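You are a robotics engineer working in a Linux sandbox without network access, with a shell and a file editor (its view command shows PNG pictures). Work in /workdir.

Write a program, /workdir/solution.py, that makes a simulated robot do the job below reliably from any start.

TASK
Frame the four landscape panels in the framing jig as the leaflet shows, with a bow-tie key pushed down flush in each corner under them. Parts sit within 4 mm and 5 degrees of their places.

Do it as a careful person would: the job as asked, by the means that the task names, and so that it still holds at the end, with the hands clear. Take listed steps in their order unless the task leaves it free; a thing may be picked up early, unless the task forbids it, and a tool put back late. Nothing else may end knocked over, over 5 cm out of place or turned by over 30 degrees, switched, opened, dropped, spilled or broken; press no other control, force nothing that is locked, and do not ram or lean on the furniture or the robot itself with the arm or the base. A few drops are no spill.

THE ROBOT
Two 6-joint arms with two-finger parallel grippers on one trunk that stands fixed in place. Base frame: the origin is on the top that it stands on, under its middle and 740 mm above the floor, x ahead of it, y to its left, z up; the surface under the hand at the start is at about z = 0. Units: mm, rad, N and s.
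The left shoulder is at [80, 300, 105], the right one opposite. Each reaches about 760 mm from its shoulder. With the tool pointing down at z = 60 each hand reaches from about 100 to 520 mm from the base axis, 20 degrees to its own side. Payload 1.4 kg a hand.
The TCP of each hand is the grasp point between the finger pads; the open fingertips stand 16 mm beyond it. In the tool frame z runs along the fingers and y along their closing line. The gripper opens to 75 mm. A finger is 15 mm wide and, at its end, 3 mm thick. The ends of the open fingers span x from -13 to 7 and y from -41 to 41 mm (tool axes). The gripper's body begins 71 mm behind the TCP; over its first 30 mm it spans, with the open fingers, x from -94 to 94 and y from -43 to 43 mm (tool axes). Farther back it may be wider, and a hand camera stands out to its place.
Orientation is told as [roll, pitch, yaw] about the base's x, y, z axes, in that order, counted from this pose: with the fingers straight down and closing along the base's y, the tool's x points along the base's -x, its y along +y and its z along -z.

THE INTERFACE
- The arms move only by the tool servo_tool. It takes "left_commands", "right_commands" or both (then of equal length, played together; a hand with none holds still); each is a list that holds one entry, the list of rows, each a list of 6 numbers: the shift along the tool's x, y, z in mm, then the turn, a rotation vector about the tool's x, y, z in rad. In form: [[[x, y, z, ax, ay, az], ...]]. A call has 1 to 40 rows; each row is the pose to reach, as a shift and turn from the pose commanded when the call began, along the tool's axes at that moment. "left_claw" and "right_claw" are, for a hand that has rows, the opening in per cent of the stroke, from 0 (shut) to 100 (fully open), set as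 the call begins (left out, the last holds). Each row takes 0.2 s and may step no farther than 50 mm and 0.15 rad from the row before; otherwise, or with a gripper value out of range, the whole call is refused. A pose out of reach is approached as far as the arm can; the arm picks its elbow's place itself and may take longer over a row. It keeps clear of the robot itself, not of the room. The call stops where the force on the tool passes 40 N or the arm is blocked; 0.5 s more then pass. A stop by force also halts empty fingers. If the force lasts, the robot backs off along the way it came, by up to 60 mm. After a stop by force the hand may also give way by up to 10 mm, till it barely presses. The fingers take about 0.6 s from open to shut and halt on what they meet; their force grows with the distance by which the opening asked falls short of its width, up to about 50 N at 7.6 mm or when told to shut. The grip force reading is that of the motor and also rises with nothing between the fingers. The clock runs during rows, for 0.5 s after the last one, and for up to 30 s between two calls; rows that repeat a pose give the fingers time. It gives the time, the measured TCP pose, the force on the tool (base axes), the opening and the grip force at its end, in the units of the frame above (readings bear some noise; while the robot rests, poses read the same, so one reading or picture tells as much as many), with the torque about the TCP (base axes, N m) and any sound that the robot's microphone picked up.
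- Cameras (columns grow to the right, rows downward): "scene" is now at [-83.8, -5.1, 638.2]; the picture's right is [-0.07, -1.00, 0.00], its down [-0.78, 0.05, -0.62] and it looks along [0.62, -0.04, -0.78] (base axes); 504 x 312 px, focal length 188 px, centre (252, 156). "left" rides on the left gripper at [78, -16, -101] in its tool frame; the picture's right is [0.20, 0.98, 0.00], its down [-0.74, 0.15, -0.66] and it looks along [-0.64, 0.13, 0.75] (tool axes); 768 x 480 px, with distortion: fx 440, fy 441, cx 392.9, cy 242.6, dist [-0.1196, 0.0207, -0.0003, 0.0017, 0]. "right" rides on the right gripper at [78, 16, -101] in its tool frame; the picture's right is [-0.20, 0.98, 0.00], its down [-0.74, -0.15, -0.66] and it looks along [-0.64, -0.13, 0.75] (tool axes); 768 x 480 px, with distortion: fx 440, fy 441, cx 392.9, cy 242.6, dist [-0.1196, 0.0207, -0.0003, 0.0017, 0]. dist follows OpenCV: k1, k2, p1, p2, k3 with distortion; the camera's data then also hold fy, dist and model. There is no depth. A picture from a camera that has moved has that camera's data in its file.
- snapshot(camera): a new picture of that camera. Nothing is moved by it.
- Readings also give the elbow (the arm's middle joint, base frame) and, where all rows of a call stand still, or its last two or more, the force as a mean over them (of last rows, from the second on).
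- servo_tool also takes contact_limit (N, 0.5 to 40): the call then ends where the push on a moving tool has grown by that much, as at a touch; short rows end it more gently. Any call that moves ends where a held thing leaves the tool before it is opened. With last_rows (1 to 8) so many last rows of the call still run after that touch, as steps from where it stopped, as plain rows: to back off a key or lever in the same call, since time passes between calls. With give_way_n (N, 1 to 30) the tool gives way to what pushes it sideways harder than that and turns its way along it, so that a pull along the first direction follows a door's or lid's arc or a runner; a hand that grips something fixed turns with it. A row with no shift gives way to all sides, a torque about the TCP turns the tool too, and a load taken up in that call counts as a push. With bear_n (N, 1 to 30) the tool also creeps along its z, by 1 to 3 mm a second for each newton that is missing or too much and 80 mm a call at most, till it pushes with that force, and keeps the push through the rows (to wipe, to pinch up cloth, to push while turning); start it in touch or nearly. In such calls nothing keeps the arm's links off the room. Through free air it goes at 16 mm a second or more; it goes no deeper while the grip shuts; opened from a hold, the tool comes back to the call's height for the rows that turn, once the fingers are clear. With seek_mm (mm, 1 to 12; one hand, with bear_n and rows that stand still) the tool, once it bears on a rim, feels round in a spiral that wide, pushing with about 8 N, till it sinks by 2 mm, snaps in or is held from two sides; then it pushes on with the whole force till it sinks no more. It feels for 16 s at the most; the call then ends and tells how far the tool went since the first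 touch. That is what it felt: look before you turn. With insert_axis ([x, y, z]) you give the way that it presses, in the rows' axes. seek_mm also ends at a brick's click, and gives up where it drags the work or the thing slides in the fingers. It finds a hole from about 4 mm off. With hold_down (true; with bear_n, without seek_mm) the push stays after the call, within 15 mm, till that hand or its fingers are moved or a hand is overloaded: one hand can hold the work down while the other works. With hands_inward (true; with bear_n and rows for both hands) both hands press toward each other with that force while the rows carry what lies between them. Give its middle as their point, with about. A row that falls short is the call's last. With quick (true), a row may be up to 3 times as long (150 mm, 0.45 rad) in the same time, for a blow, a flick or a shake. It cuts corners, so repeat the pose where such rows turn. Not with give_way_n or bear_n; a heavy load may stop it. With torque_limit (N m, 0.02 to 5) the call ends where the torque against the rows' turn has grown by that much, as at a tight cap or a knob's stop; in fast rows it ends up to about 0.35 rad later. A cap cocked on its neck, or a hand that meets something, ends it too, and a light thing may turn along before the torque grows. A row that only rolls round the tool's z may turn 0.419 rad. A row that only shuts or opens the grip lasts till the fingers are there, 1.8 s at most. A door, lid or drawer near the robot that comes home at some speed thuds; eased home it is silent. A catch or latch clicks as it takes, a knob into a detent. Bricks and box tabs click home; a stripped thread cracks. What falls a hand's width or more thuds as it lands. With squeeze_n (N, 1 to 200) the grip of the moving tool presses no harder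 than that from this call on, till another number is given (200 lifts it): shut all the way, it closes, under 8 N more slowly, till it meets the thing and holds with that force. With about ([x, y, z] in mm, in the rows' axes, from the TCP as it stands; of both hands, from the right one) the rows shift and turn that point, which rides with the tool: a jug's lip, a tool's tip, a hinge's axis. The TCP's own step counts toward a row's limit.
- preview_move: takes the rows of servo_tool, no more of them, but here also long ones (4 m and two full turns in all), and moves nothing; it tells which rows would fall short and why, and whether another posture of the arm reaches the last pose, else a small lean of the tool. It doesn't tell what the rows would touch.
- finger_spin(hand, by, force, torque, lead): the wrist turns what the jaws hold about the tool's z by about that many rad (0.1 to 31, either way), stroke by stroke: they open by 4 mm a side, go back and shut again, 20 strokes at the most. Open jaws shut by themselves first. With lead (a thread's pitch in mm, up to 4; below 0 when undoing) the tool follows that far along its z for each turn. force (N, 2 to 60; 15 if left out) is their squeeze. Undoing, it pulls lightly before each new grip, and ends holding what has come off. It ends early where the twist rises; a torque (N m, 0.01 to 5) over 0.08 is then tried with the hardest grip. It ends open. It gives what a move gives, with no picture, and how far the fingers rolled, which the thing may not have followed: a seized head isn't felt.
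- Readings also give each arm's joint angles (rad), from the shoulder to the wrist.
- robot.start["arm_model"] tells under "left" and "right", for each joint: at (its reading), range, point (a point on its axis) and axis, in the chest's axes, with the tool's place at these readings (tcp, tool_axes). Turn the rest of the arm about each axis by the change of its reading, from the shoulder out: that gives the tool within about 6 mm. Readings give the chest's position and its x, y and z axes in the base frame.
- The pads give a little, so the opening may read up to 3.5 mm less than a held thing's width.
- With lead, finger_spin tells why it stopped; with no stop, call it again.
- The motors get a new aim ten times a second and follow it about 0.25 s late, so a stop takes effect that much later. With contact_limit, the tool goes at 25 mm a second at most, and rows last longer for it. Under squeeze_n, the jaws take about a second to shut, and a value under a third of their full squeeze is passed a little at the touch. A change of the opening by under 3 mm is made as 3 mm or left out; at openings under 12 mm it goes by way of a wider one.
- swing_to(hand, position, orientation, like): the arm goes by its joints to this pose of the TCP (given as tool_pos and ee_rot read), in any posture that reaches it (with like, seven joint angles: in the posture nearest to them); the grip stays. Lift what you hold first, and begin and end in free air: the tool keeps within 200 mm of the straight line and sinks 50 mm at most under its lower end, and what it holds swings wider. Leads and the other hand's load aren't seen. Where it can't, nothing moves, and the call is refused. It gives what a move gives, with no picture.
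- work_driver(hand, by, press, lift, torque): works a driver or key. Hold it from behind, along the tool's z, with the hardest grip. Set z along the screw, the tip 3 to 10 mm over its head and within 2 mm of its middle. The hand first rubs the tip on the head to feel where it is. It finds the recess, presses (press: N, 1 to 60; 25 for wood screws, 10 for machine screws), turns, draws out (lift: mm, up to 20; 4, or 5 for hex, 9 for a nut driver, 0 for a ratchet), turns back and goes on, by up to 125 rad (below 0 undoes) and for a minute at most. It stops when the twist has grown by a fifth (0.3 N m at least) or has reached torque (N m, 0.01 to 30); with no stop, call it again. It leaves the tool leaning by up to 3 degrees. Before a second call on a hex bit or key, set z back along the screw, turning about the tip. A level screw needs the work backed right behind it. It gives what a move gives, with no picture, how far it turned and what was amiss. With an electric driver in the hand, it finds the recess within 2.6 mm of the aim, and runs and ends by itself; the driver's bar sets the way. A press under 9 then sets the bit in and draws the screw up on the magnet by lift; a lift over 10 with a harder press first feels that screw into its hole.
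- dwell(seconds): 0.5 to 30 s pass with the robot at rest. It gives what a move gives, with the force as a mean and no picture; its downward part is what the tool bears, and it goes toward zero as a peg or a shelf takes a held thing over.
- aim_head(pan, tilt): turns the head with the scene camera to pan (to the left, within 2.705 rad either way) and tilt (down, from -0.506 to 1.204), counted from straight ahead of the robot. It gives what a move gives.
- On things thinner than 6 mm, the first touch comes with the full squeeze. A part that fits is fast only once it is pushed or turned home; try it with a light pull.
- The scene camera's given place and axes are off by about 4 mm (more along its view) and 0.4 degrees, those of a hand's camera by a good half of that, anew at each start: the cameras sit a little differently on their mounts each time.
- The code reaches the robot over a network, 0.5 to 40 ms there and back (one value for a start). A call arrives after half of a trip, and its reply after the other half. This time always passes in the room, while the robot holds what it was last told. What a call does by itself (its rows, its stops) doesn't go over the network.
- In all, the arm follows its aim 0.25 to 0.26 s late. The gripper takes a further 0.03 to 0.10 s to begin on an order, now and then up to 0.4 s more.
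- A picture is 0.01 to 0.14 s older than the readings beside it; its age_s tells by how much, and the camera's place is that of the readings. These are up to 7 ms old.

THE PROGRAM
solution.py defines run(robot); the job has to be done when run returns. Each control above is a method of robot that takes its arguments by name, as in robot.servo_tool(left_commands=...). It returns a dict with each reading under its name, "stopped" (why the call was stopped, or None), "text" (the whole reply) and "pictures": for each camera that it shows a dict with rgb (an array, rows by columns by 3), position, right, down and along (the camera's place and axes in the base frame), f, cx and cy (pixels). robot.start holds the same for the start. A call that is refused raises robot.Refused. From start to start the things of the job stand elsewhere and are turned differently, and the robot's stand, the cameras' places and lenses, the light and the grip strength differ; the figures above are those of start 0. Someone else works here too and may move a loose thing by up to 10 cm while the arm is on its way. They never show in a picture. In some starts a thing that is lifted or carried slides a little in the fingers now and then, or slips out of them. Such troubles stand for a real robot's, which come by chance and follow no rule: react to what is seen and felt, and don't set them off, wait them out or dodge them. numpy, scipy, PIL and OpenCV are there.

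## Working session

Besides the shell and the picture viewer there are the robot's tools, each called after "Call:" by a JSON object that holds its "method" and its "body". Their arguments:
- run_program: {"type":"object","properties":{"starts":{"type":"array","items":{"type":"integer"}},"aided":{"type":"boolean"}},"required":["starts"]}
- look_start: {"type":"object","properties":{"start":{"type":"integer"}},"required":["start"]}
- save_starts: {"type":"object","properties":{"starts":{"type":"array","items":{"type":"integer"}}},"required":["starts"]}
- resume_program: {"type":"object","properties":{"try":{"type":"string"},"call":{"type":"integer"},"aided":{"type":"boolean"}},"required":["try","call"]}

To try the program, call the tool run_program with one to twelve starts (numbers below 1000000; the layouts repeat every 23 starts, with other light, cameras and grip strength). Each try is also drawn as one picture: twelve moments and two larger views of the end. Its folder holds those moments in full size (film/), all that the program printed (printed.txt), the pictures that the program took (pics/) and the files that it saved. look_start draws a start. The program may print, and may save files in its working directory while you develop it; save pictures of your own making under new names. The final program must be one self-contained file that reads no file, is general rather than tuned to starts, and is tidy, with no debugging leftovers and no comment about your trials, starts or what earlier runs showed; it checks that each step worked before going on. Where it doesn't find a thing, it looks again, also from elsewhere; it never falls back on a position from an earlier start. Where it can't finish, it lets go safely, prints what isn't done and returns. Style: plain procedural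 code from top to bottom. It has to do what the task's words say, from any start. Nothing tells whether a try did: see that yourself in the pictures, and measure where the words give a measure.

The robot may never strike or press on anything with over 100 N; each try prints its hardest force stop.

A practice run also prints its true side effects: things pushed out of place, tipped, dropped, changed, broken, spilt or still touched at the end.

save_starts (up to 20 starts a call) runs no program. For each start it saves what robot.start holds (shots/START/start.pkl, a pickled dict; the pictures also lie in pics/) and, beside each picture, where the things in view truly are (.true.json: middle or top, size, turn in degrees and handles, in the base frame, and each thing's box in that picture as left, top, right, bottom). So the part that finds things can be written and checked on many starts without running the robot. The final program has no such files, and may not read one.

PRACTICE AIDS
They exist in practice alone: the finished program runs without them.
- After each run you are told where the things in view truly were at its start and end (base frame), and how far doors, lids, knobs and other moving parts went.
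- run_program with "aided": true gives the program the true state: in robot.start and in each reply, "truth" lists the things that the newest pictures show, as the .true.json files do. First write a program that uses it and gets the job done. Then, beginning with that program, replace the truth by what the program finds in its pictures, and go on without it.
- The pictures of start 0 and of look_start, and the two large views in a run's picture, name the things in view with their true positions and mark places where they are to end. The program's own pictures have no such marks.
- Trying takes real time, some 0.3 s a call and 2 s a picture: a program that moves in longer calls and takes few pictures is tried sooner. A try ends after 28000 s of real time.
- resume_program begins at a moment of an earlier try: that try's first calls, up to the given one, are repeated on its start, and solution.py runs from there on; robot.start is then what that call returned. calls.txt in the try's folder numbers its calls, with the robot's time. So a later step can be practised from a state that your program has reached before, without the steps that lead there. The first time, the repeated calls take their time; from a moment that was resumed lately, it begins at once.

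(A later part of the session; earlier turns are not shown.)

```bash
cd /workdir; ls; wc -l src/*.py; cat build.sh
```

```text
build.sh
dbg_000.jpg
dev
pics
runs
shots
solution.py
src
start0
tab.py
   191 src/dbg.py
   305 src/s1_geom.py
   251 src/s2_vis.py
   303 src/s3_world.py
   302 src/s4_move.py
   232 src/s5_plan.py
   212 src/s6_find.py
   139 src/s7_hands.py
   265 src/s8_task.py
  2200 total
#!/bin/bash
cd /workdir; cat src/s[1-9]_*.py > /tmp/core.py
if [ "$1" = final ]; then cp /tmp/core.py solution.py; else cat /tmp/core.py src/dbg.py $@ > solution.py; fi
python3 -c "exec(open('/workdir/solution.py').read())" && wc -l solution.py
```

```bash
cd /workdir; cat src/s1_geom.py src/s2_vis.py
```

```text
"""Frame four landscape panels: rails into the jig, bow-tie keys into the corners, panels onto the pegs.

Parts are found by fitting their known shapes to the pictures. The same fits calibrate the arms and
steer every pick and placement. Units are mm and rad; a pose is a 4 x 4 matrix in the base frame.
"""
import itertools

import numpy as np
from PIL import Image, ImageDraw
from scipy import ndimage
from scipy.spatial import ConvexHull
from scipy.spatial.transform import Rotation

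# ---------------------------------------------------------------- poses

UP = np.array([0.0, 0.0, 1.0])
DOWNWARD = np.diag([-1.0, 1.0, -1.0])


def unit(vector):
    return np.asarray(vector) / (np.linalg.norm(vector) + 1e-30)


def turn(vector):
    angle = np.linalg.norm(vector)
    x, y, z = unit(vector)
    cross = np.array([[0, -z, y], [z, 0, -x], [-y, x, 0]])
    return np.eye(3) + np.sin(angle) * cross + (1 - np.cos(angle)) * cross @ cross


def turn_of(matrix):
    return Rotation.from_matrix(matrix[:3, :3]).as_rotvec()


def pose(position=(0, 0, 0), rotation=np.eye(3)):
    result = np.eye(4)
    result[:3, :3], result[:3, 3] = rotation, position
    return result


def level(x, y, z, yaw=0.0):
    return pose([x, y, z], turn(UP * yaw))


def inverse(frame):
    return pose(-frame[:3, :3].T @ frame[:3, 3], frame[:3, :3].T)


def apply(frame, points):
    return np.asarray(points) @ frame[:3, :3].T + frame[:3, 3]


def yaw_of(frame):
    return np.arctan2(frame[1, 0] - frame[0, 1], frame[0, 0] + frame[1, 1])


def tilt_of(frame):
    return np.arccos(np.clip(frame[2, 2], -1, 1))


def wrap(angle):
    return (angle + np.pi) % (2 * np.pi) - np.pi


def moved(frame, shift=(0, 0, 0), twist=(0, 0, 0), about=None):
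    """The frame turned about a point (its own origin if none is given) and shifted, in base axes."""
    about = frame[:3, 3] if about is None else about
    rotation = turn(twist)
    return pose(about + shift - rotation @ about, rotation) @ frame


def change(start, end):
    """The shift and twist that take one frame to another."""
    return np.r_[end[:3, 3] - start[:3, 3], turn_of(end[:3, :3] @ start[:3, :3].T)]


def distance(a, b):
    return np.linalg.norm(a[:3, 3] - b[:3, 3])


# ---------------------------------------------------------------- arm kinematics

SIDE = {'left': 1, 'right': -1}
JOINT_LOW = np.array([-2.583, -1.536, 0.035, -1.536, 0.035, -2.059])
JOINT_HIGH = np.array([3.019, 2.059, 3.054, 1.536, 3.107, 2.059])


def arm_base(hand):
    return np.array([60.0, 300 * SIDE[hand], 0])


def chain(hand, joints):
    """The tool pose, and a point and the direction of every joint axis."""
    side = SIDE[hand]
    points = arm_base(hand) + [[0, 0, 0], [20, 0, 105], [20, 0, 369], [-40, 0, 614], [-40, 0, 688], [-40, 0, 688]]
    axes = np.array([[0, 0, -side], [0, 1, 0], [0, 1, 0], [0, 1, 0], [-side, 0, 0], [0, 1, 0.0]])
    frame = np.eye(4)
    for i, angle in enumerate(joints):
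        rotation = turn(axes[i] * angle)
        step = pose(points[i] - rotation @ points[i], rotation)
        points[i], axes[i] = apply(frame, points[i]), frame[:3, :3] @ axes[i]
        frame = frame @ step
    return frame @ pose([64, 133.7 * side, 688], [[1, 0, 0], [0, 0, -side], [0, side, 0]]), points, axes


def forward(hand, joints):
    return chain(hand, joints)[0]


def wrist_of(tool):
    return apply(tool, [-44, 0, -166.3])


def joints_for(hand, tool):
    """Joint angles for a tool pose, or None if it is beyond reach."""
    side, x_axis, z_axis = SIDE[hand], tool[:3, 0], tool[:3, 2]
    wrist = wrist_of(tool) - arm_base(hand)
    azimuth = np.arctan2(wrist[1], wrist[0])
    outward = np.array([np.cos(azimuth), np.sin(azimuth), 0])
    swing = np.arccos(np.clip(-side * (z_axis[1] * outward[0] - z_axis[0] * outward[1]), -1, 1))
    slope = np.arctan2(z_axis @ outward, z_axis[2]) % (2 * np.pi)
    out, high = np.hypot(*wrist[:2]) - 20 - 74 * np.sin(slope), wrist[2] - 105 - 74 * np.cos(slope)
    upper, lower = 264, np.hypot(60, 245)
    cosine = (out ** 2 + high ** 2 - upper ** 2 - lower ** 2) / (2 * upper * lower)
    if abs(cosine) > 1:
        return None
    bend = np.arccos(cosine)
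    shoulder = np.arctan2(out, high) - np.arctan2(lower * np.sin(bend), upper + lower * cosine)
    elbow = bend + np.arctan2(60, 245)
    hinge = np.cos(slope) * outward - np.sin(slope) * UP
    roll = -side * np.arctan2(-hinge @ tool[:3, 1], hinge @ x_axis)
    return np.array([-side * azimuth, shoulder, elbow, slope - shoulder - elbow, swing, roll])


def tool_pose(position, yaw, pitch=0.0):
    return pose(position, turn(UP * yaw) @ turn([0, pitch, 0]) @ DOWNWARD)


# ---------------------------------------------------------------- shapes

PLATE_TOP, BOARD_TOP, LEDGE_TOP, RAIL_TOP, PANEL_TOP, KEY_TOP = 13.6, 9.0, 18.0, 36.0, 24.0, 15.0
RAIL_HALF = {'long': 143.0, 'short': 98.0}
WALL, NOTCH_AT = 9.8, 43.6
FINGER_TIP = 15.0
PANEL_ORDER = ('green', 'yellow', 'orange', 'blue')
PANEL_PITCH = 63.2
ORDER = ('long', 'short', 'key') + PANEL_ORDER
SUPPORTS = ('jig', 'board')
DECKS = dict(jig=(162, 117, PLATE_TOP), board=(145, 155, BOARD_TOP), **{kind: (25, 76, PANEL_TOP) for kind in PANEL_ORDER},
             **{kind: (half - 20, 24, LEDGE_TOP) for kind, half in RAIL_HALF.items()})
PATCHES = {  # place along the panel, half width and colour of each patch of its picture
    'green': [(-64, 22, (50, 105, 52)), (-26, 22, (95, 155, 68)), (14, 22, (180, 212, 150)), (66, 22, (180, 210, 152))],
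    'yellow': [(-68, 22, (150, 130, 40)), (-30, 22, (210, 168, 40)), (52, 7, (215, 115, 55)), (24, 22, (235, 224, 145))],
    'orange': [(-62, 22, (135, 50, 35)), (-10, 22, (212, 122, 50)), (42, 7, (165, 48, 45)), (67, 22, (228, 180, 135))],
    'blue': [(-68, 22, (58, 86, 148)), (-40, 22, (103, 153, 208)), (0, 12, (226, 232, 240)), (66, 22, (168, 196, 224))],
}
RAIL_COLOUR, BLOCK_COLOUR = (138, 93, 45), (195, 160, 118)
PLATE_COLOUR, BOARD_COLOUR, KEY_COLOUR = (68, 70, 74), (72, 96, 84), (22, 22, 22)


def ring_of(points):
    return list(zip(points, np.roll(points, -1, axis=0)))


def lifted(outline, z):
    return np.c_[np.array(outline, float), np.full(len(outline), z)]


def prism(outline, low, high):
    return np.r_[lifted(outline, low), lifted(outline, high)]


def prism_edges(corners):
    low, high = np.split(corners, 2)
    return ring_of(low) + ring_of(high) + list(zip(low, high))


def box(x, y, low, high):
    return prism([(x, y), (-x, y), (-x, -y), (x, -y)], low, high)


def planes_of(solids):
    """Face equations of convex solids, padded to one array."""
    faces = [np.unique(ConvexHull(solid).equations.round(5), axis=0) for solid in solids]
    most = max(map(len, faces))
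    return np.array([face[np.arange(most) % len(face)] for face in faces])


def placed_planes(shape, frame):
    return shape['planes'] @ inverse(frame)


def gap_to(planes, points):
    """Roughly the distance of each point from the nearest solid; negative inside."""
    return (planes[..., :3] @ points.T + planes[..., 3:]).max(1).min(0)


def hidden(planes, eye, points, slack=0.25):
    """Which points are hidden from the eye by one of the solids."""
    at_eye = (planes[..., :3] @ eye + planes[..., 3] + slack)[..., None]
    at_point = planes[..., :3] @ points.T + planes[..., 3:] + slack
    share = at_eye / np.where(at_eye == at_point, 1e-9, at_eye - at_point)
    enter = np.where(at_eye > 0, np.where(at_point > 0, 2, share), 0).max(1)
    leave = np.where((at_eye <= 0) & (at_point > 0), share, 1).min(1)
    return (enter < leave).any(0)


def scatter(corners, count, margin=0.0):
    low, high = corners.min(0) - margin, corners.max(0) + margin
    return low + (high - low) * (np.arange(1, count + 1)[:, None] * [0.8191725, 0.6710436, 0.5497005] % 1)


def make_shape(solids, edges, paint, margin):
    """Solids and edges, points of known colour, and points just outside that should not have it."""
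    planes, corners = planes_of(solids), np.vstack(solids)
    inside = np.vstack([points for points, _ in paint])
    tint = np.concatenate([np.full(len(points), i) for i, (points, _) in enumerate(paint)])
    around = scatter(corners, 20000, margin)
    gap = gap_to(planes, around)
    around = around[(gap > margin / 5) & (gap < margin) & (around[:, 2] > 0) & (around[:, 2] < corners[:, 2].max())][:300]
    nearest = np.linalg.norm(around[:, None] - inside, axis=2).argmin(1)
    return dict(solids=solids, planes=planes, corners=corners, edges=np.array(edges, float), inside=inside, around=around,
                colours=[colour for _, colour in paint], inside_tint=tint, around_tint=tint[nearest])


def filling(solids, count):
    points = scatter(np.vstack(solids), 20000)
    return points[gap_to(planes_of(solids), points) < -0.3][:count]


def rim(x, y, z, count):
    points = scatter(box(x - 2, y - 2, z, z), 10 * count)
    return points[(abs(points[:, 0]) > x - 14) | (abs(points[:, 1]) > y - 14)][:count]


def jig_shape():
    profile = [(0, PLATE_TOP), (11.5, PLATE_TOP), (11.5, 26), (2.4, 26), (0, 20)]
    blocks = []
    for sx, sy in itertools.product((1, -1), repeat=2):
        blocks.append(np.array([(sx * x, sy * (99.3 + out), z) for x in (103.4, 139.5) for out, z in profile]))
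        blocks.append(np.array([(sx * (144.3 + out), sy * y, z) for y in (58.4, 94.5) for out, z in profile]))
    plate = box(*DECKS['jig'][:2], 0, PLATE_TOP)
    edges = ring_of(plate[4:]) + [edge for block in blocks for edge in prism_edges(block)]
    dark = rim(*DECKS['jig'], 300)
    dark = dark[gap_to(planes_of(blocks), dark) > 5][:120]
    wood = np.vstack([filling([block], 14) for block in blocks])
    return make_shape([plate] + blocks, edges, [(dark, PLATE_COLOUR), (wood, BLOCK_COLOUR)], 10)


def board_shape():
    slab = box(*DECKS['board'][:2], 0, BOARD_TOP)
    return make_shape([slab], ring_of(slab[4:]), [(rim(*DECKS['board'], 200), BOARD_COLOUR)], 12)


def rail_shape(half):
    """A mitred rail along x: the wall at y = -24, the ledge inward of it, half a bow-tie notch at each end."""
    def notch(end):
        steps = [(-4.5, 0), (-7.47, 12.25), (7.47, 12.25), (4.5, 0)]
        return [(end * (half - (NOTCH_AT + along + deep) / 2 ** 0.5), -24 + (NOTCH_AT + along - deep) / 2 ** 0.5)
                for along, deep in steps]
    inner, right, left = WALL - 24, notch(1), notch(-1)
    wall = [(half, -24), (half - WALL, inner), (WALL - half, inner), (-half, -24)]
    foot = [(half, -24), (half - 48, 24), (48 - half, 24), (-half, -24)]
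    ledge = [wall[1]] + right + foot[1:3] + left[::-1] + [wall[2]]
    edges = ring_of(lifted(wall, RAIL_TOP)) + ring_of(lifted(ledge, LEDGE_TOP)) + ring_of(lifted(foot, 0))
    for outline, low, high in [(wall[::3], 0, RAIL_TOP), (wall[1:3], LEDGE_TOP, RAIL_TOP),
                               (foot[1:3], 0, LEDGE_TOP), (right + left, 3, LEDGE_TOP)]:
        edges += list(zip(lifted(outline, low), lifted(outline, high)))
    parts = [[(right[1][0], inner), right[1], right[2], (right[2][0], 24), (left[2][0], 24), left[2], left[1], (left[1][0], inner)]]
    for cut, near, far in ((right, wall[1], foot[1]), (left, wall[2], foot[2])):
        parts += [[near, cut[0], cut[1], (cut[1][0], inner)], [cut[2], cut[3], far, (cut[2][0], 24)]]
    solids = [prism(wall, 0, RAIL_TOP), prism(foot, 0, 3)] + [prism(part, 0, LEDGE_TOP) for part in parts]
    return make_shape(solids, edges, [(filling(solids, 200), RAIL_COLOUR)], 8)


def key_shape():
    """The bow-tie key as it shows in pictures, where its rounded edges make it a little smaller than it is."""
    outline, low, high = [(11.88, 6.8), (0, 3.8), (-11.88, 6.8), (-11.88, -6.8), (0, -3.8), (11.88, -6.8)], 0.25, KEY_TOP - 0.25
    solids = [prism(outline[1:5], low, high), prism(outline[4:] + outline[:2], low, high)]
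    return make_shape(solids, prism_edges(prism(outline, low, high)), [(filling(solids, 150), KEY_COLOUR)], 5)


def panel_shape(patches):
    """A panel along y, with its sun toward +y."""
    slab = box(25, 76, 0, PANEL_TOP)
    paint = [(scatter(box(half, 7, PANEL_TOP, PANEL_TOP), 2 * half + 6) + [0, y, 0], colour) for y, half, colour in patches]
    return make_shape([slab], prism_edges(slab), paint, 8)


def finger_solids(width):
    """Both fingers in the tool frame at this opening, each in three tapering pieces."""
    sections = [(14, 6.1, -5.8, -0.15, 2.85), (-12.7, 6.2, -29.4, 0.7, 7.6), (-55, 6.4, -65.5, 3.4, 25.2), (-80, 6.4, -94, 3.4, 26)]
    solids = []
    for side in (1, -1):
        cuts = np.array([[(front, inner, z), (front, outer, z), (back, inner + 3, z), (back, inner, z)]
                         for z, front, back, inner, outer in sections])
        cuts[..., 1] = side * (cuts[..., 1] + width / 2)
        solids += [cuts[i:i + 2].reshape(-1, 3) for i in range(3)]
    return solids


SHAPES = dict(jig=jig_shape(), board=board_shape(), key=key_shape(),
              **{kind: rail_shape(half) for kind, half in RAIL_HALF.items()},
              **{kind: panel_shape(patches) for kind, patches in PATCHES.items()})


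# ---------------------------------------------------------------- pictures

def project(view, points):
    """Pixels and depths of base-frame points."""
    local = (points - view['pose'][:3, 3].astype(points.dtype)) @ view['pose'][:3, :3].astype(points.dtype)
    depth = np.maximum(local[..., 2], 1)
    x, y = local[..., 0] / depth, local[..., 1] / depth
    k1, k2, p1, p2, _ = view['dist']
    r2 = np.minimum(x * x + y * y, 3)
    gain = 1 + r2 * (k1 + r2 * k2)
    x, y = x * gain + 2 * p1 * x * y + p2 * (r2 + 2 * x * x), y * gain + 2 * p2 * x * y + p1 * (r2 + 2 * y * y)
    return np.stack([view['fx'] * x + view['cx'], view['fy'] * y + view['cy']], -1), depth


def cell_of(view, pixels):
    """Flat pixel indices; whatever lies outside lands on the border, which is never open."""
    rows, columns = view['open'].shape
    pixels = (pixels + 0.5).astype(np.int32)
    return np.clip(pixels[..., 1], 0, rows - 1) * columns + np.clip(pixels[..., 0], 0, columns - 1)


def in_sight(view, points):
    return view['open'].ravel()[cell_of(view, project(view, points)[0])]


def sample(image, pixels):
    rows, columns = image.shape[:2]
    x, y = np.clip(pixels[..., 0], 0, columns - 1.01), np.clip(pixels[..., 1], 0, rows - 1.01)
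    index = y.astype(int) * columns + x.astype(int)
    a, b = (x % 1)[..., None].astype(np.float32), (y % 1)[..., None].astype(np.float32)
    flat = image.reshape(rows * columns, -1)
    top = flat[index] * (1 - a) + flat[index + 1] * a
    return top + (flat[index + columns] * (1 - a) + flat[index + columns + 1] * a - top) * b


def white_of(rgb):
    """The colour of the table, which is the brightest grey thing that fills much of a picture."""
    pixels = rgb[::4, ::4].reshape(-1, 3).astype(float)
    grey = pixels[np.ptp(np.log(pixels + 8), axis=1) < 0.3]
    return np.median(grey[grey.sum(1) >= np.percentile(grey.sum(1), 65)], axis=0)


def tone_of(rgb):
    logs = np.log(np.asarray(rgb, np.float32) + 10)
    return logs[..., 0] - logs[..., 1], logs[..., 2] - logs[..., 1], logs[..., 1]


def make_view(picture, camera_pose, white):
    image = ndimage.gaussian_filter(picture['rgb'].astype(np.float32), (0.6, 0.6, 0))
    opened = np.zeros(image.shape[:2], bool)
    opened[3:-3, 3:-3] = True
    return dict(image=image, tone=tone_of(image * (200 / white)), open=opened, maps={}, pose=camera_pose,
                fx=float(picture['f']), fy=float(picture.get('fy', picture['f'])), cx=float(picture['cx']),
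                cy=float(picture['cy']), dist=[float(k) for k in picture.get('dist', [0] * 5)])


def given_pose(picture):
    left, _, right = np.linalg.svd(np.array([picture['right'], picture['down'], picture['along']]).T)
    return pose(picture['position'], left @ right)


def cover(view, solids, margin):
    """Closes the parts of the picture that show these convex solids."""
    mask = Image.new('L', view['open'].shape[::-1])
    for solid in solids:
        pixels, depth = project(view, solid)
        if depth.min() > 15:
            outline = [tuple(p) for p in pixels[ConvexHull(pixels, qhull_options='QJ').vertices].tolist()]
            ImageDraw.Draw(mask).polygon(outline, fill=1)
    view['open'] = view['open'] & (ndimage.maximum_filter(np.array(mask), 2 * margin + 1) == 0)


def likeness(view, colour):
    """For every pixel, from 0 to 1, how much it looks like this colour in some light."""
    if colour not in view['maps']:
        red, blue, light = (seen - wanted for seen, wanted in zip(view['tone'], tone_of(colour)))
        hue = np.array(tone_of(colour)[:2])
        strength = np.linalg.norm(hue)
        a, b = hue / strength if strength > 0 else (1, 0)
        if colour == KEY_COLOUR:
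            light = np.maximum(light, 0) * 0.8
        misfit = (((red * a + blue * b) / (0.11 + 0.3 * strength)) ** 2
                  + ((blue * a - red * b) / (0.11 + 0.04 * strength)) ** 2 + (light / 0.6) ** 2)
        view['maps'][colour] = np.exp(-misfit / 2).ravel().astype(np.float32)
    return view['maps'][colour]


def colour_match(view, shape, frame, shifts, screens=None):
    """For each shift, how well the colours fit the shape there, and how much of it is in sight."""
    eye, count = view['pose'][:3, 3], len(shape['inside'])
    points = apply(frame, np.r_[shape['inside'], shape['around']])
    keep = np.r_[np.ones(count, bool), ~hidden(placed_planes(shape, frame), eye, 2 * points[count:] - eye, -1)]
    if screens is not None:
        keep &= ~hidden(screens, eye, points)
    cells = cell_of(view, project(view, (points[keep] + shifts[:, None]).astype(np.float32))[0])
    tints = np.r_[shape['inside_tint'], shape['around_tint']][keep]
    alike = np.zeros(cells.shape, np.float32)
    for i, colour in enumerate(shape['colours']):
        alike[:, tints == i] = likeness(view, colour)[cells[:, tints == i]]
    seen, inner = view['open'].ravel()[cells], keep[:count].sum()
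    means = [(alike[:, part] * seen[:, part]).sum(1) / (seen[:, part].sum(1) + 6) for part in (slice(inner), slice(inner, None))]
    return means[0] - 0.8 * means[1], seen[:, :inner].sum(1) / count


def grid(span, step):
    ticks = np.arange(-round(span / step), round(span / step) + 1) * step
    return np.array([(x, y, 0) for x in ticks for y in ticks], float)


def scan(view, shape, frame, span, swing, screens=None):
    """The pose within this span and swing about the vertical at which the colours fit best, and that fit."""
    size = np.ptp(shape['corners'], axis=0).max()
    for step, pull in ((span / 6, 0.04), (span / 18, 0.01)):
        shifts, found = grid(span, step), []
        turns = int(np.ceil(swing / min(0.3, 3.5 * step / size)))
        for yaw in np.linspace(-swing, swing, 2 * turns + 1):
            turned = moved(frame, twist=UP * yaw)
            match, share = colour_match(view, shape, turned, shifts, screens)
            merit = match * np.sqrt(np.minimum(share + 0.3, 1)) - pull * ((shifts ** 2).sum(1) / span ** 2 + (yaw / (swing + 0.1)) ** 2)
            best = merit.argmax()
            found.append((merit[best], match[best], moved(turned, shifts[best])))
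        _, match, frame = max(found, key=lambda entry: entry[0])
        span, swing = step, swing / max(turns, 1)
    return frame, match


def edge_points(view, edges, screens, spacing=4.0):
    """Points on the visible stretches of these base-frame edges, a few pixels apart, with their directions."""
    ends, depth = project(view, edges)
    lengths = np.linalg.norm(edges[:, 1] - edges[:, 0], axis=1)
    extent = np.where(depth.min(1) > 30, np.linalg.norm(ends[:, 1] - ends[:, 0], axis=1), 600)
    counts = np.minimum((extent - 3) / spacing, 6 + extent / (2.5 * spacing)).clip(0, 70).astype(int)
    index = np.repeat(np.arange(len(edges)), counts)
    share = (np.arange(len(index)) - np.repeat(np.cumsum(counts) - counts, counts) + 1) / (counts[index] + 1)
    span = edges[index, 1] - edges[index, 0]
    points, directions = edges[index, 0] + span * share[:, None], span / lengths[index, None]
    keep = in_sight(view, points) & (project(view, points)[1] > 30)
    keep[keep] = ~hidden(screens, view['pose'][:3, 3], points[keep])
    return points[keep], directions[keep]


def edge_frames(view, points, directions):
    """For points on edges: their pixels, the directions along and across, and the pixels moved across per mm."""
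    pixels = project(view, points)[0]
    slopes = np.stack([(project(view, points + 0.1 * axis)[0] - pixels) / 0.1 for axis in np.eye(3)], -1)
    along = np.einsum('nij,nj->ni', slopes, directions)
    along /= np.linalg.norm(along, axis=1, keepdims=True) + 1e-9
    across = along[:, ::-1] * [-1, 1]
    return pixels, along, across, np.einsum('ni,nij->nj', across, slopes)


def edge_offsets(view, points, directions, reach):
    """How far across each model edge the picture's edge lies, how clear it is, and the pixels per mm of motion."""
    pixels, along, across, slopes = edge_frames(view, points, directions)
    steps = np.arange(-reach - 1.4, reach + 1.41, 0.7)
    line = pixels[:, None] + steps[:, None] * across[:, None]
    profile = sum(sample(view['image'], line + side * along[:, None]) for side in (-1.5, 0, 1.5)) / 3
    slope = np.linalg.norm(profile[:, 2:] - profile[:, :-2], axis=2)
    clear = slope[:, 1:-1] * 8 / np.sqrt(profile[:, 2:-2].mean(2) + 10)
    peaks = (slope[:, 1:-1] >= slope[:, :-2]) & (slope[:, 1:-1] > slope[:, 2:]) & view['open'].ravel()[cell_of(view, line[:, 2:-2])]
    merit = peaks * (np.minimum(clear, 14) + 0.05 * clear) * np.exp(-(steps[2:-2] / reach) ** 2)
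    row, best = np.arange(len(points)), merit.argmax(1)
    before, peak, after = (slope[row, best + i] for i in range(3))
    offsets = steps[best + 2] + 0.35 * np.clip((before - after) / np.minimum(before - 2 * peak + after, -1e-6), -1, 1)
    return offsets, peaks[row, best] * np.clip((clear[row, best] - 2) / 7, 0, 1), slopes


def stack_planes(groups):
    most = max(group.shape[1] for group in groups)
    return np.concatenate([group[:, np.arange(most) % group.shape[1]] for group in groups])


def screens_for(thing, others):
    """The solids that can hide a thing. Loose parts are taken a little larger, so that touching edges are left out."""
    groups = [placed_planes(other['shape'], other['pose']) - [0, 0, 0, 0 if other['kind'] in SUPPORTS else 1.7]
              for other in others if other is not thing and other['kind'] != 'board']
    return stack_planes(groups + [np.array([[[0, 0, 0, 1.0]]])])


def visible_edges(view, thing, others):
    screens = stack_planes([placed_planes(thing['shape'], thing['pose']), screens_for(thing, others)])
    return edge_points(view, apply(thing['pose'], thing['shape']['edges']), screens)


def fit_edges(view, things, priors, covariance, others=(), reaches=(7, 5, 4, 3, 2, 2)):
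    """Moves the camera and the things, as far as the covariance about their priors allows, until the edges agree."""
    stiffness = np.linalg.inv(covariance + 1e-10 * np.eye(len(covariance)))
    for count, reach in enumerate(reaches):
        if count % 3 == 0:
            local = []
            for thing in things:
                points, directions = visible_edges(view, thing, others)
                local.append((apply(inverse(thing['pose']), points), directions @ thing['pose'][:3, :3]))
            owner = np.concatenate([np.full(len(points), i) for i, (points, _) in enumerate(local)])
        frames = [view['pose']] + [thing['pose'] for thing in things]
        points = np.vstack([apply(frame, own[0]) for frame, own in zip(frames[1:], local)])
        directions = np.vstack([own[1] @ frame[:3, :3].T for frame, own in zip(frames[1:], local)])
        offsets, clear, slopes = edge_offsets(view, points, directions, reach)
        design = np.zeros((len(points), len(frames), 6))
        for i, frame in enumerate(frames):
            mine = owner == i - 1 if i else slice(None)
            design[mine, i] = np.c_[slopes[mine], np.cross(points[mine] - frame[:3, 3], slopes[mine])] * (1 if i else -1)
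        design = design.reshape(len(points), len(covariance))
        pull = stiffness @ np.concatenate([change(frame, prior) for frame, prior in zip(frames, priors)])
        misses = offsets
        for _ in range(4):
            weights = clear / (1 + (misses / (0.25 * reach)) ** 2) ** 1.5
            information = (design.T * weights) @ design + stiffness
            step = np.linalg.solve(information, (design.T * weights) @ offsets + pull)
            misses = offsets - design @ step
        frames = [moved(frame, own[:3], own[3:]) for frame, own in zip(frames, step.reshape(-1, 6))]
        view['pose'] = frames[0]
        for thing, frame in zip(things, frames[1:]):
            thing['pose'] = frame
    for i, thing in enumerate(things):
        agree, own = (clear * (abs(misses) < 1))[owner == i], slopes[owner == i]
        bearing = abs(own @ thing['pose'][:3, :2]) / (np.linalg.norm(own, axis=1, keepdims=True) + 1e-9)
        thing['support'], thing['agreement'] = agree.sum(), agree.sum() / (len(agree) + 5)
        thing['weakest'] = ((agree @ bearing + 2) / (bearing.sum(0) + 3)).min()
    return np.linalg.inv(information)


def clarity(view, pixels, along, across):
    """From 0 to 1, how clear an edge in this direction the picture has at each pixel."""
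    sides = [sample(view['image'], pixels + side * way) for way in (across, along) for side in (1, -1)]
    contrast = np.linalg.norm(sides[0] - sides[1], axis=-1) - np.linalg.norm(sides[2] - sides[3], axis=-1)
    return np.clip((contrast * 6 / np.sqrt(sides[0].mean(-1) + 10) - 2) / 9, 0, 1)


def slip_of(view, thing, others, span):
    """The shift along the thing's own x and y at which it fits the picture clearly better; mostly there is none."""
    points, directions = visible_edges(view, thing, others)
    _, along, across, slopes = edge_frames(view, points, directions)
    steps, slip = np.arange(-span, span + 0.1, 0.6), np.zeros(3)
    for axis in thing['pose'][:3, :2].T:
        bearing = abs(slopes @ axis) / (np.linalg.norm(slopes, axis=1) + 1e-9)
        keep, shifts = bearing > 0.2, steps[:, None] * axis + slip
        pixels = project(view, points[keep] + shifts[:, None])[0]
        weights = bearing[keep] * view['open'].ravel()[cell_of(view, pixels)]
        merit = (clarity(view, pixels, along[keep], across[keep]) * weights).sum(1) / (weights.sum(1) + 6) - 0.03 * (steps / span) ** 2
        merit += colour_match(view, thing['shape'], thing['pose'], shifts, screens_for(thing, others))[0]
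        if merit.max() > merit[abs(steps) < 1].max() + 0.08:
            slip = shifts[merit.argmax()]
    return slip


def fit_alone(view, thing, give, others=(), reaches=(7, 5, 4, 3, 2, 2)):
    """Fits one thing with the camera held still."""
    fit_edges(dict(view), [thing], [view['pose'], thing['pose']], np.diag(np.r_[np.zeros(6), give] ** 2), others, reaches)
```

```bash
cd /workdir; cat src/s3_world.py
```

```text
# ---------------------------------------------------------------- what is known about the arms and the parts

ARMS, THINGS, STATE = {}, [], {}
ARM_DOUBT = np.array([0.015, 0.02, 0.02, 0.025, 0.025, 0.06, 3, 3, 2])
PLAY = np.array([1.2, 1.2, 1.0, 0.005, 0.005, 0.004])
DRIFT = np.array([1, 1, 0.1, 0.001, 0.001, 0.008])
KEY_SIZE_DOUBT = 0.025
WORK_AREA = (20, 530, -720, 520)


class Trouble(Exception):
    """A step did not go as planned."""


def camera_mount(hand):
    side = SIDE[hand]
    axes = [[0.2028 * side, -0.7385, -0.6430], [0.9792, 0.1530 * side, 0.1332 * side], [0, -0.6566, 0.7542]]
    return pose([78.3, -16 * side, -100.3], Rotation.from_matrix(axes).as_matrix())


def read_pose(reply, hand):
    return pose(reply[hand + '_tool_pos'], Rotation.from_euler('xyz', reply[hand + '_ee_rot']).as_matrix() @ DOWNWARD)


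def note_reading(reply):
    for hand, arm in ARMS.items():
        if hand + '_tool_pos' in reply:
            joints = joints_for(hand, read_pose(reply, hand))
            arm['joints'] = np.delete(reply[hand + '_joint angles'], 2) if joints is None else joints
            arm['width'], arm['squeeze'] = reply[hand + '_grip_width'], reply[hand + '_finger_force']


def begin(robot):
    """Each arm has nine errors to be learnt: six joint offsets and a shift of its base."""
    THINGS.clear()
    STATE.update(covariance=np.diag(np.r_[ARM_DOUBT, ARM_DOUBT] ** 2), white={}, failed=[], daring=0, searches=0, surveyed=False)
    for i, hand in enumerate(SIDE):
        ARMS[hand] = dict(slot=np.arange(9) + 9 * i, errors=np.zeros(9), local=np.eye(4), mount=camera_mount(hand),
                          command=read_pose(robot.start, hand), lag=np.zeros(6), held=None, parked=False, adrift=False)
    note_reading(robot.start)


def tool_of(hand):
    """Where the tool truly is: the reading, the learnt errors and what the last picture showed beyond them."""
    arm = ARMS[hand]
    return arm['local'] @ moved(forward(hand, arm['joints'] + arm['errors'][:6]), arm['errors'][6:])


def motor_joints(hand, tool):
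    """The readings at which the tool is truly at this pose."""
    arm = ARMS[hand]
    joints = joints_for(hand, moved(inverse(arm['local']) @ tool, -arm['errors'][6:]))
    if joints is None:
        raise Trouble('a pose is out of reach')
    return joints - arm['errors'][:6]


def add_thing(kind, frame, doubt):
    size = len(STATE['covariance'])
    STATE['covariance'] = np.pad(STATE['covariance'], (0, 6))
    THINGS.append(dict(kind=kind, shape=SHAPES[kind], slot=np.arange(6) + size, placed=False))
    put(THINGS[-1], frame, doubt)
    return THINGS[-1]


def put(thing, frame, doubt):
    """Believes the thing to be at this pose, this surely, whatever was believed before."""
    slot, covariance = thing['slot'], STATE['covariance']
    covariance[slot], covariance[:, slot] = 0, 0
    covariance[slot, slot] = np.square(doubt)
    thing['pose'] = frame


def loosen(thing, doubt):
    STATE['covariance'][thing['slot'], thing['slot']] += np.square(doubt)


def forget(thing):
    THINGS[:] = [other for other in THINGS if other is not thing]


def resting(*kinds):
    held = [arm['held'] for arm in ARMS.values()]
    return [thing for thing in THINGS if (not kinds or thing['kind'] in kinds) and all(thing is not other for other in held)]


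def solids_of(thing):
    return [apply(thing['pose'], solid) for solid in thing['shape']['solids']]


def middle_of(thing):
    corners = thing['shape']['corners']
    return apply(thing['pose'], (corners.min(0) + corners.max(0)) / 2)


def top_of(thing):
    return (thing['shape']['corners'] @ thing['pose'][2, :3]).max() + thing['pose'][2, 3]


def floor_at(points):
    """The height of the table under each point, or of the board, plate, panel or ledge that lies level there."""
    heights = np.zeros(len(points))
    for thing in resting(*DECKS):
        over = (abs(apply(inverse(thing['pose']), points)[:, :2]) < DECKS[thing['kind']][:2]).all(1) & (tilt_of(thing['pose']) < 0.1)
        heights = np.maximum(heights, over * (thing['pose'][2, 3] + DECKS[thing['kind']][2]))
    return heights


def robot_solids(own=None):
    """Rough blocks around the post and the arms; of a camera's own arm only the base."""
    def link(a, b, radius):
        ball = radius * scatter(box(1, 1, -1, 1), 40)
        ball *= radius / np.linalg.norm(ball, axis=1, keepdims=True)
        return [np.r_[ball + a + (b - a) * i / 4, ball + a + (b - a) * (i + 1) / 4] for i in range(4)]
    solids = link(np.array([0.0, 0, 10]), np.array([-10.0, 0, 60]), 60) + link(np.array([-10.0, 0, 60]), np.array([-110.0, 0, 330]), 42)
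    for hand, arm in ARMS.items():
        tool, points, _ = chain(hand, arm['joints'])
        solids += [box(46, 110, 0, 12) + arm_base(hand)] + link(points[0], points[1], 54)
        if hand != own:
            neck = apply(tool, [0, 0, -90])
            solids += link(points[1], points[2], 36) + link(points[2], points[3], 48) + link(points[3], points[4], 45)
            solids += link(points[4], neck, 45) + link(apply(tool, [-70, 0, -90]), apply(tool, [85, 0, -105]), 45)
            solids += [apply(tool, solid) for solid in finger_solids(arm['width'])]
    return solids


def white_for(camera, picture):
    """The camera's colour cast is taken once, from a picture that shows much of the table."""
    return STATE['white'].setdefault(camera, white_of(picture['rgb']))


def scene_view(picture):
    view = make_view(picture, given_pose(picture), white_of(picture['rgb']))
    cover(view, robot_solids(), 1)
    return view


def calibrate_mount(robot, hand):
    """Finds where the camera sits on the hand from the outline of the open fingers."""
    picture = robot.snapshot(camera=hand)['pictures'][hand]
    solids = finger_solids(ARMS[hand]['width'])
    edges = [(piece[i], piece[i + 4]) for piece in solids[:2] + solids[3:5] for i in (1, 3)]
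    edges += [(piece[0], piece[i]) for piece in solids[::3] for i in (1, 3)]
    fingers = dict(shape=dict(planes=planes_of(solids), edges=np.array(edges)), pose=np.eye(4))
    view = make_view(picture, camera_mount(hand), white_for(hand, picture))
    view['open'][385:] = False
    dark = STATE['white'][hand].mean() * 0.42
    outline = dict(view, image=view['image'].max(2, keepdims=True).clip(dark, 1.4 * dark))
    doubt = np.diag(np.r_[4, 4, 4, 0.004, 0.004, 0.004, np.zeros(6)] ** 2)
    fit_edges(outline, [fingers], [camera_mount(hand), np.eye(4)], doubt, reaches=(30, 22, 15, 10, 6, 4))
    view['pose'] = outline['pose']
    fit_edges(view, [fingers], [camera_mount(hand), np.eye(4)], doubt, reaches=(4, 3, 2, 2))
    ARMS[hand]['mount'] = view['pose']
    return fingers['agreement'] > 0.6


def hand_view(robot, hand):
    """A new picture with the robot masked out. A held part is measured in the hand, then masked too."""
    arm = ARMS[hand]
    picture = robot.snapshot(camera=hand)['pictures'][hand]
    view = make_view(picture, arm['mount'], white_for(hand, picture))
    view['open'][400:] = False
    cover(view, finger_solids(arm['width']), 3)
    if arm['held'] is not None:
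        measure_grip(view, arm['held'])
        cover(view, [apply(arm['held']['grip'], solid) for solid in arm['held']['shape']['solids']], 3)
    view['pose'] = tool_of(hand) @ arm['mount']
    cover(view, robot_solids(hand), 3)
    return view


def measure_grip(view, thing):
    """Updates the pose of a held part in the tool frame. It can only slide and swing between the pads.

    A key is too small for the picture to tell its distance or its swing."""
    give, best = np.diag(np.r_[np.zeros(6), 1.0, 0.5, 1.0, 0.02, 0.04, 0.015] ** 2), None
    if thing['kind'] == 'key':
        ray = unit((thing['grip'][:3, 3] - view['pose'][:3, 3]) * [1, 0, 1])
        give[6:9, 6:9] -= np.outer(ray, ray)
        give[9:, 9:] /= 100
    for slide, sink in ((0, 0), (3, 0), (-3, 0), (0, 3), (-3, 4), (3, 4)):
        trial = dict(thing, pose=moved(thing['grip'], [slide, 0, sink]))
        fit_edges(dict(view), [trial], [view['pose'], thing['grip']], give)
        if best is None or trial['support'] > 1.15 * best['support']:
            best = trial
        if best['agreement'] > 0.7:
            break
    thing['agreement'] = best['agreement']
    if best['agreement'] > 0.35:
        thing['grip'] = best['pose']


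def match_of(view, thing):
    match, share = colour_match(view, thing['shape'], thing['pose'], np.zeros((1, 3)), screens_for(thing, resting()))
    return match[0], share[0]


def anchored(thing):
    """The jig, once it is known, and what is seated in it do not go anywhere."""
    return thing['placed'] or thing['kind'] == 'jig' and STATE['surveyed']


def fits_well(view, thing):
    colour = match_of(view, thing)[0]
    agreement, weakest = (0.55, 0.3) if anchored(thing) else (0.48, 0.38) if thing['kind'] == 'key' and colour > 0.3 else (0.55, 0.55)
    return thing['agreement'] > agreement and thing['weakest'] > weakest and colour > 0.12


def update(view, hand, wanted=()):
    """Fits the camera and all things in sight to one picture and folds the result into the beliefs."""
    arm, things = ARMS[hand], resting()
    tool, points, axes = chain(hand, arm['joints'] + arm['errors'][:6])
    expected = moved(tool, arm['errors'][6:]) @ arm['mount']
    for thing in things:
        thing['seen'] = False
        loosen(thing, DRIFT * (0.03 if thing['kind'] == 'jig' else 0.12 if thing['placed'] else 0.4))
    before = {id(thing): thing['pose'] for thing in things}
    camera_rows = np.zeros((6, len(STATE['covariance'])))
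    camera_rows[:, arm['slot']] = np.c_[np.c_[np.cross(axes, expected[:3, 3] - points), axes].T, np.eye(6, 3)]
    sighted = [thing for thing in things if match_of(view, thing)[1] > 0.12
               and (np.linalg.norm(middle_of(thing) - view['pose'][:3, 3]) < 420 or thing['kind'] in SUPPORTS)]
    for attempt in range(5):
        if not sighted:
            return
        rows = np.vstack([camera_rows] + [np.eye(camera_rows.shape[1])[thing['slot']] for thing in sighted])
        prior = rows @ STATE['covariance'] @ rows.T
        prior[:6, :6] += np.diag(PLAY ** 2)
        for i, thing in enumerate(sighted):
            blur = KEY_SIZE_DOUBT * (thing['pose'][:3, 3] - expected[:3, 3]) * (thing['kind'] == 'key')
            prior[6 * i + 6:6 * i + 9, 6 * i + 6:6 * i + 9] += np.outer(blur, blur)
        if attempt == 0:
            for i, thing in enumerate(sighted):
                line_up(view, thing, prior[np.ix_(*[np.r_[:6, 6 * i + 6:6 * i + 12]] * 2)], any(thing is other for other in wanted))
        priors = [expected] + [before[id(thing)] for thing in sighted]
        posterior = fit_edges(view, sighted, priors, prior, things)
        slips = [slip_of(view, thing, things, 9 if thing['kind'] == 'key' else 24)
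                 if attempt < 2 and thing['weakest'] < 0.8 and not anchored(thing) else np.zeros(3) for thing in sighted]
        for thing, slip in zip(sighted, slips):
            thing['pose'] = moved(thing['pose'], slip)
            loosen(thing, np.r_[slip, 0, 0, np.linalg.norm(slip) / 300] * (0.3 if thing['kind'] == 'jig' else 1))
        if np.any(slips):
            continue
        poor = [thing for thing in sighted if not fits_well(view, thing)]
        if not poor:
            break
        for thing in sighted if attempt == 4 else poor:
            thing['pose'] = before[id(thing)]
        sighted = [thing for thing in sighted if all(thing is not other for other in poor)]
    else:
        return
    frames = [view['pose']] + [thing['pose'] for thing in sighted]
    gain = STATE['covariance'] @ rows.T @ np.linalg.inv(prior + 1e-10 * np.eye(len(prior)))
    step = gain @ np.concatenate([change(a, b) for a, b in zip(priors, frames)])
    STATE['covariance'] -= gain @ (prior - posterior) @ gain.T
    for thing in things:
        thing['pose'] = moved(before[id(thing)], step[thing['slot'][:3]], step[thing['slot'][3:]])
    for other in ARMS.values():
        other['errors'] += step[other['slot']]
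    for thing in sighted:
        thing['seen'] = True
    arm['local'] = np.eye(4)
    arm['local'] = view['pose'] @ inverse(tool_of(hand) @ arm['mount'])


def line_up(view, thing, covariance, wanted):
    """Shifts a thing onto its colours in the picture, unless its place there is known well enough already."""
    lever = thing['pose'][:3, 3] - view['pose'][:3, 3]
    relative = np.c_[-np.eye(6), np.eye(6)]
    relative[:3, 3:6] = np.cross(np.eye(3), lever)
    doubt = np.sqrt(np.diag(relative @ covariance @ relative.T))
    if wanted and not anchored(thing) or doubt[:2].max() > 3:
        span, swing = np.clip(2.5 * doubt[:2].max(), 6, 24), np.clip(2.5 * doubt[5], 0.03, 0.4)
        thing['pose'] = scan(view, thing['shape'], thing['pose'], span, swing, screens_for(thing, resting()))[0]


def gauge(view, key):
    """The pose of a key as this picture alone gives it, its distance told by its size."""
    ray, others, fits = middle_of(key) - view['pose'][:3, 3], [other for other in resting() if other is not key], []
    give = np.diag(np.r_[np.zeros(6), 2, 2, 2, 0.01, 0.01, 0.1] ** 2)
    give[6:9, 6:9] += 0.05 ** 2 * np.outer(ray, ray)
    for height, along in itertools.product((0, BOARD_TOP, -BOARD_TOP), (0, 2.5, -2.5)):
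        fits.append(dict(key, pose=moved(key['pose'], ray * height / ray[2] + along * key['pose'][:3, 0])))
        fit_edges(dict(view), fits[-1:], [view['pose'], fits[-1]['pose']], give, others, (5, 4, 3, 2, 2, 2))
    best = max(fits, key=lambda fit: fit['agreement'] + match_of(view, fit)[0] / 3 - 0.004 * distance(fit['pose'], key['pose']))
    return best['pose'] if best['agreement'] > 0.6 else key['pose']


def astray(view):
    """Whether the frame fills much of the picture, yet is not found where it should be."""
    fixed = [thing for thing in resting('jig', *RAIL_HALF) if anchored(thing)]
    return not any(thing['seen'] for thing in fixed) and any(match_of(view, thing)[1] > 0.4 for thing in fixed)


def look(robot, hand, *wanted):
    view, slot = hand_view(robot, hand), ARMS[hand]['slot']
    start = view['pose']
    update(view, hand, wanted)
    if astray(view):
        STATE['covariance'][slot, slot] += (ARM_DOUBT / 2) ** 2
        view['pose'] = start
        update(view, hand, wanted)
    return view
```

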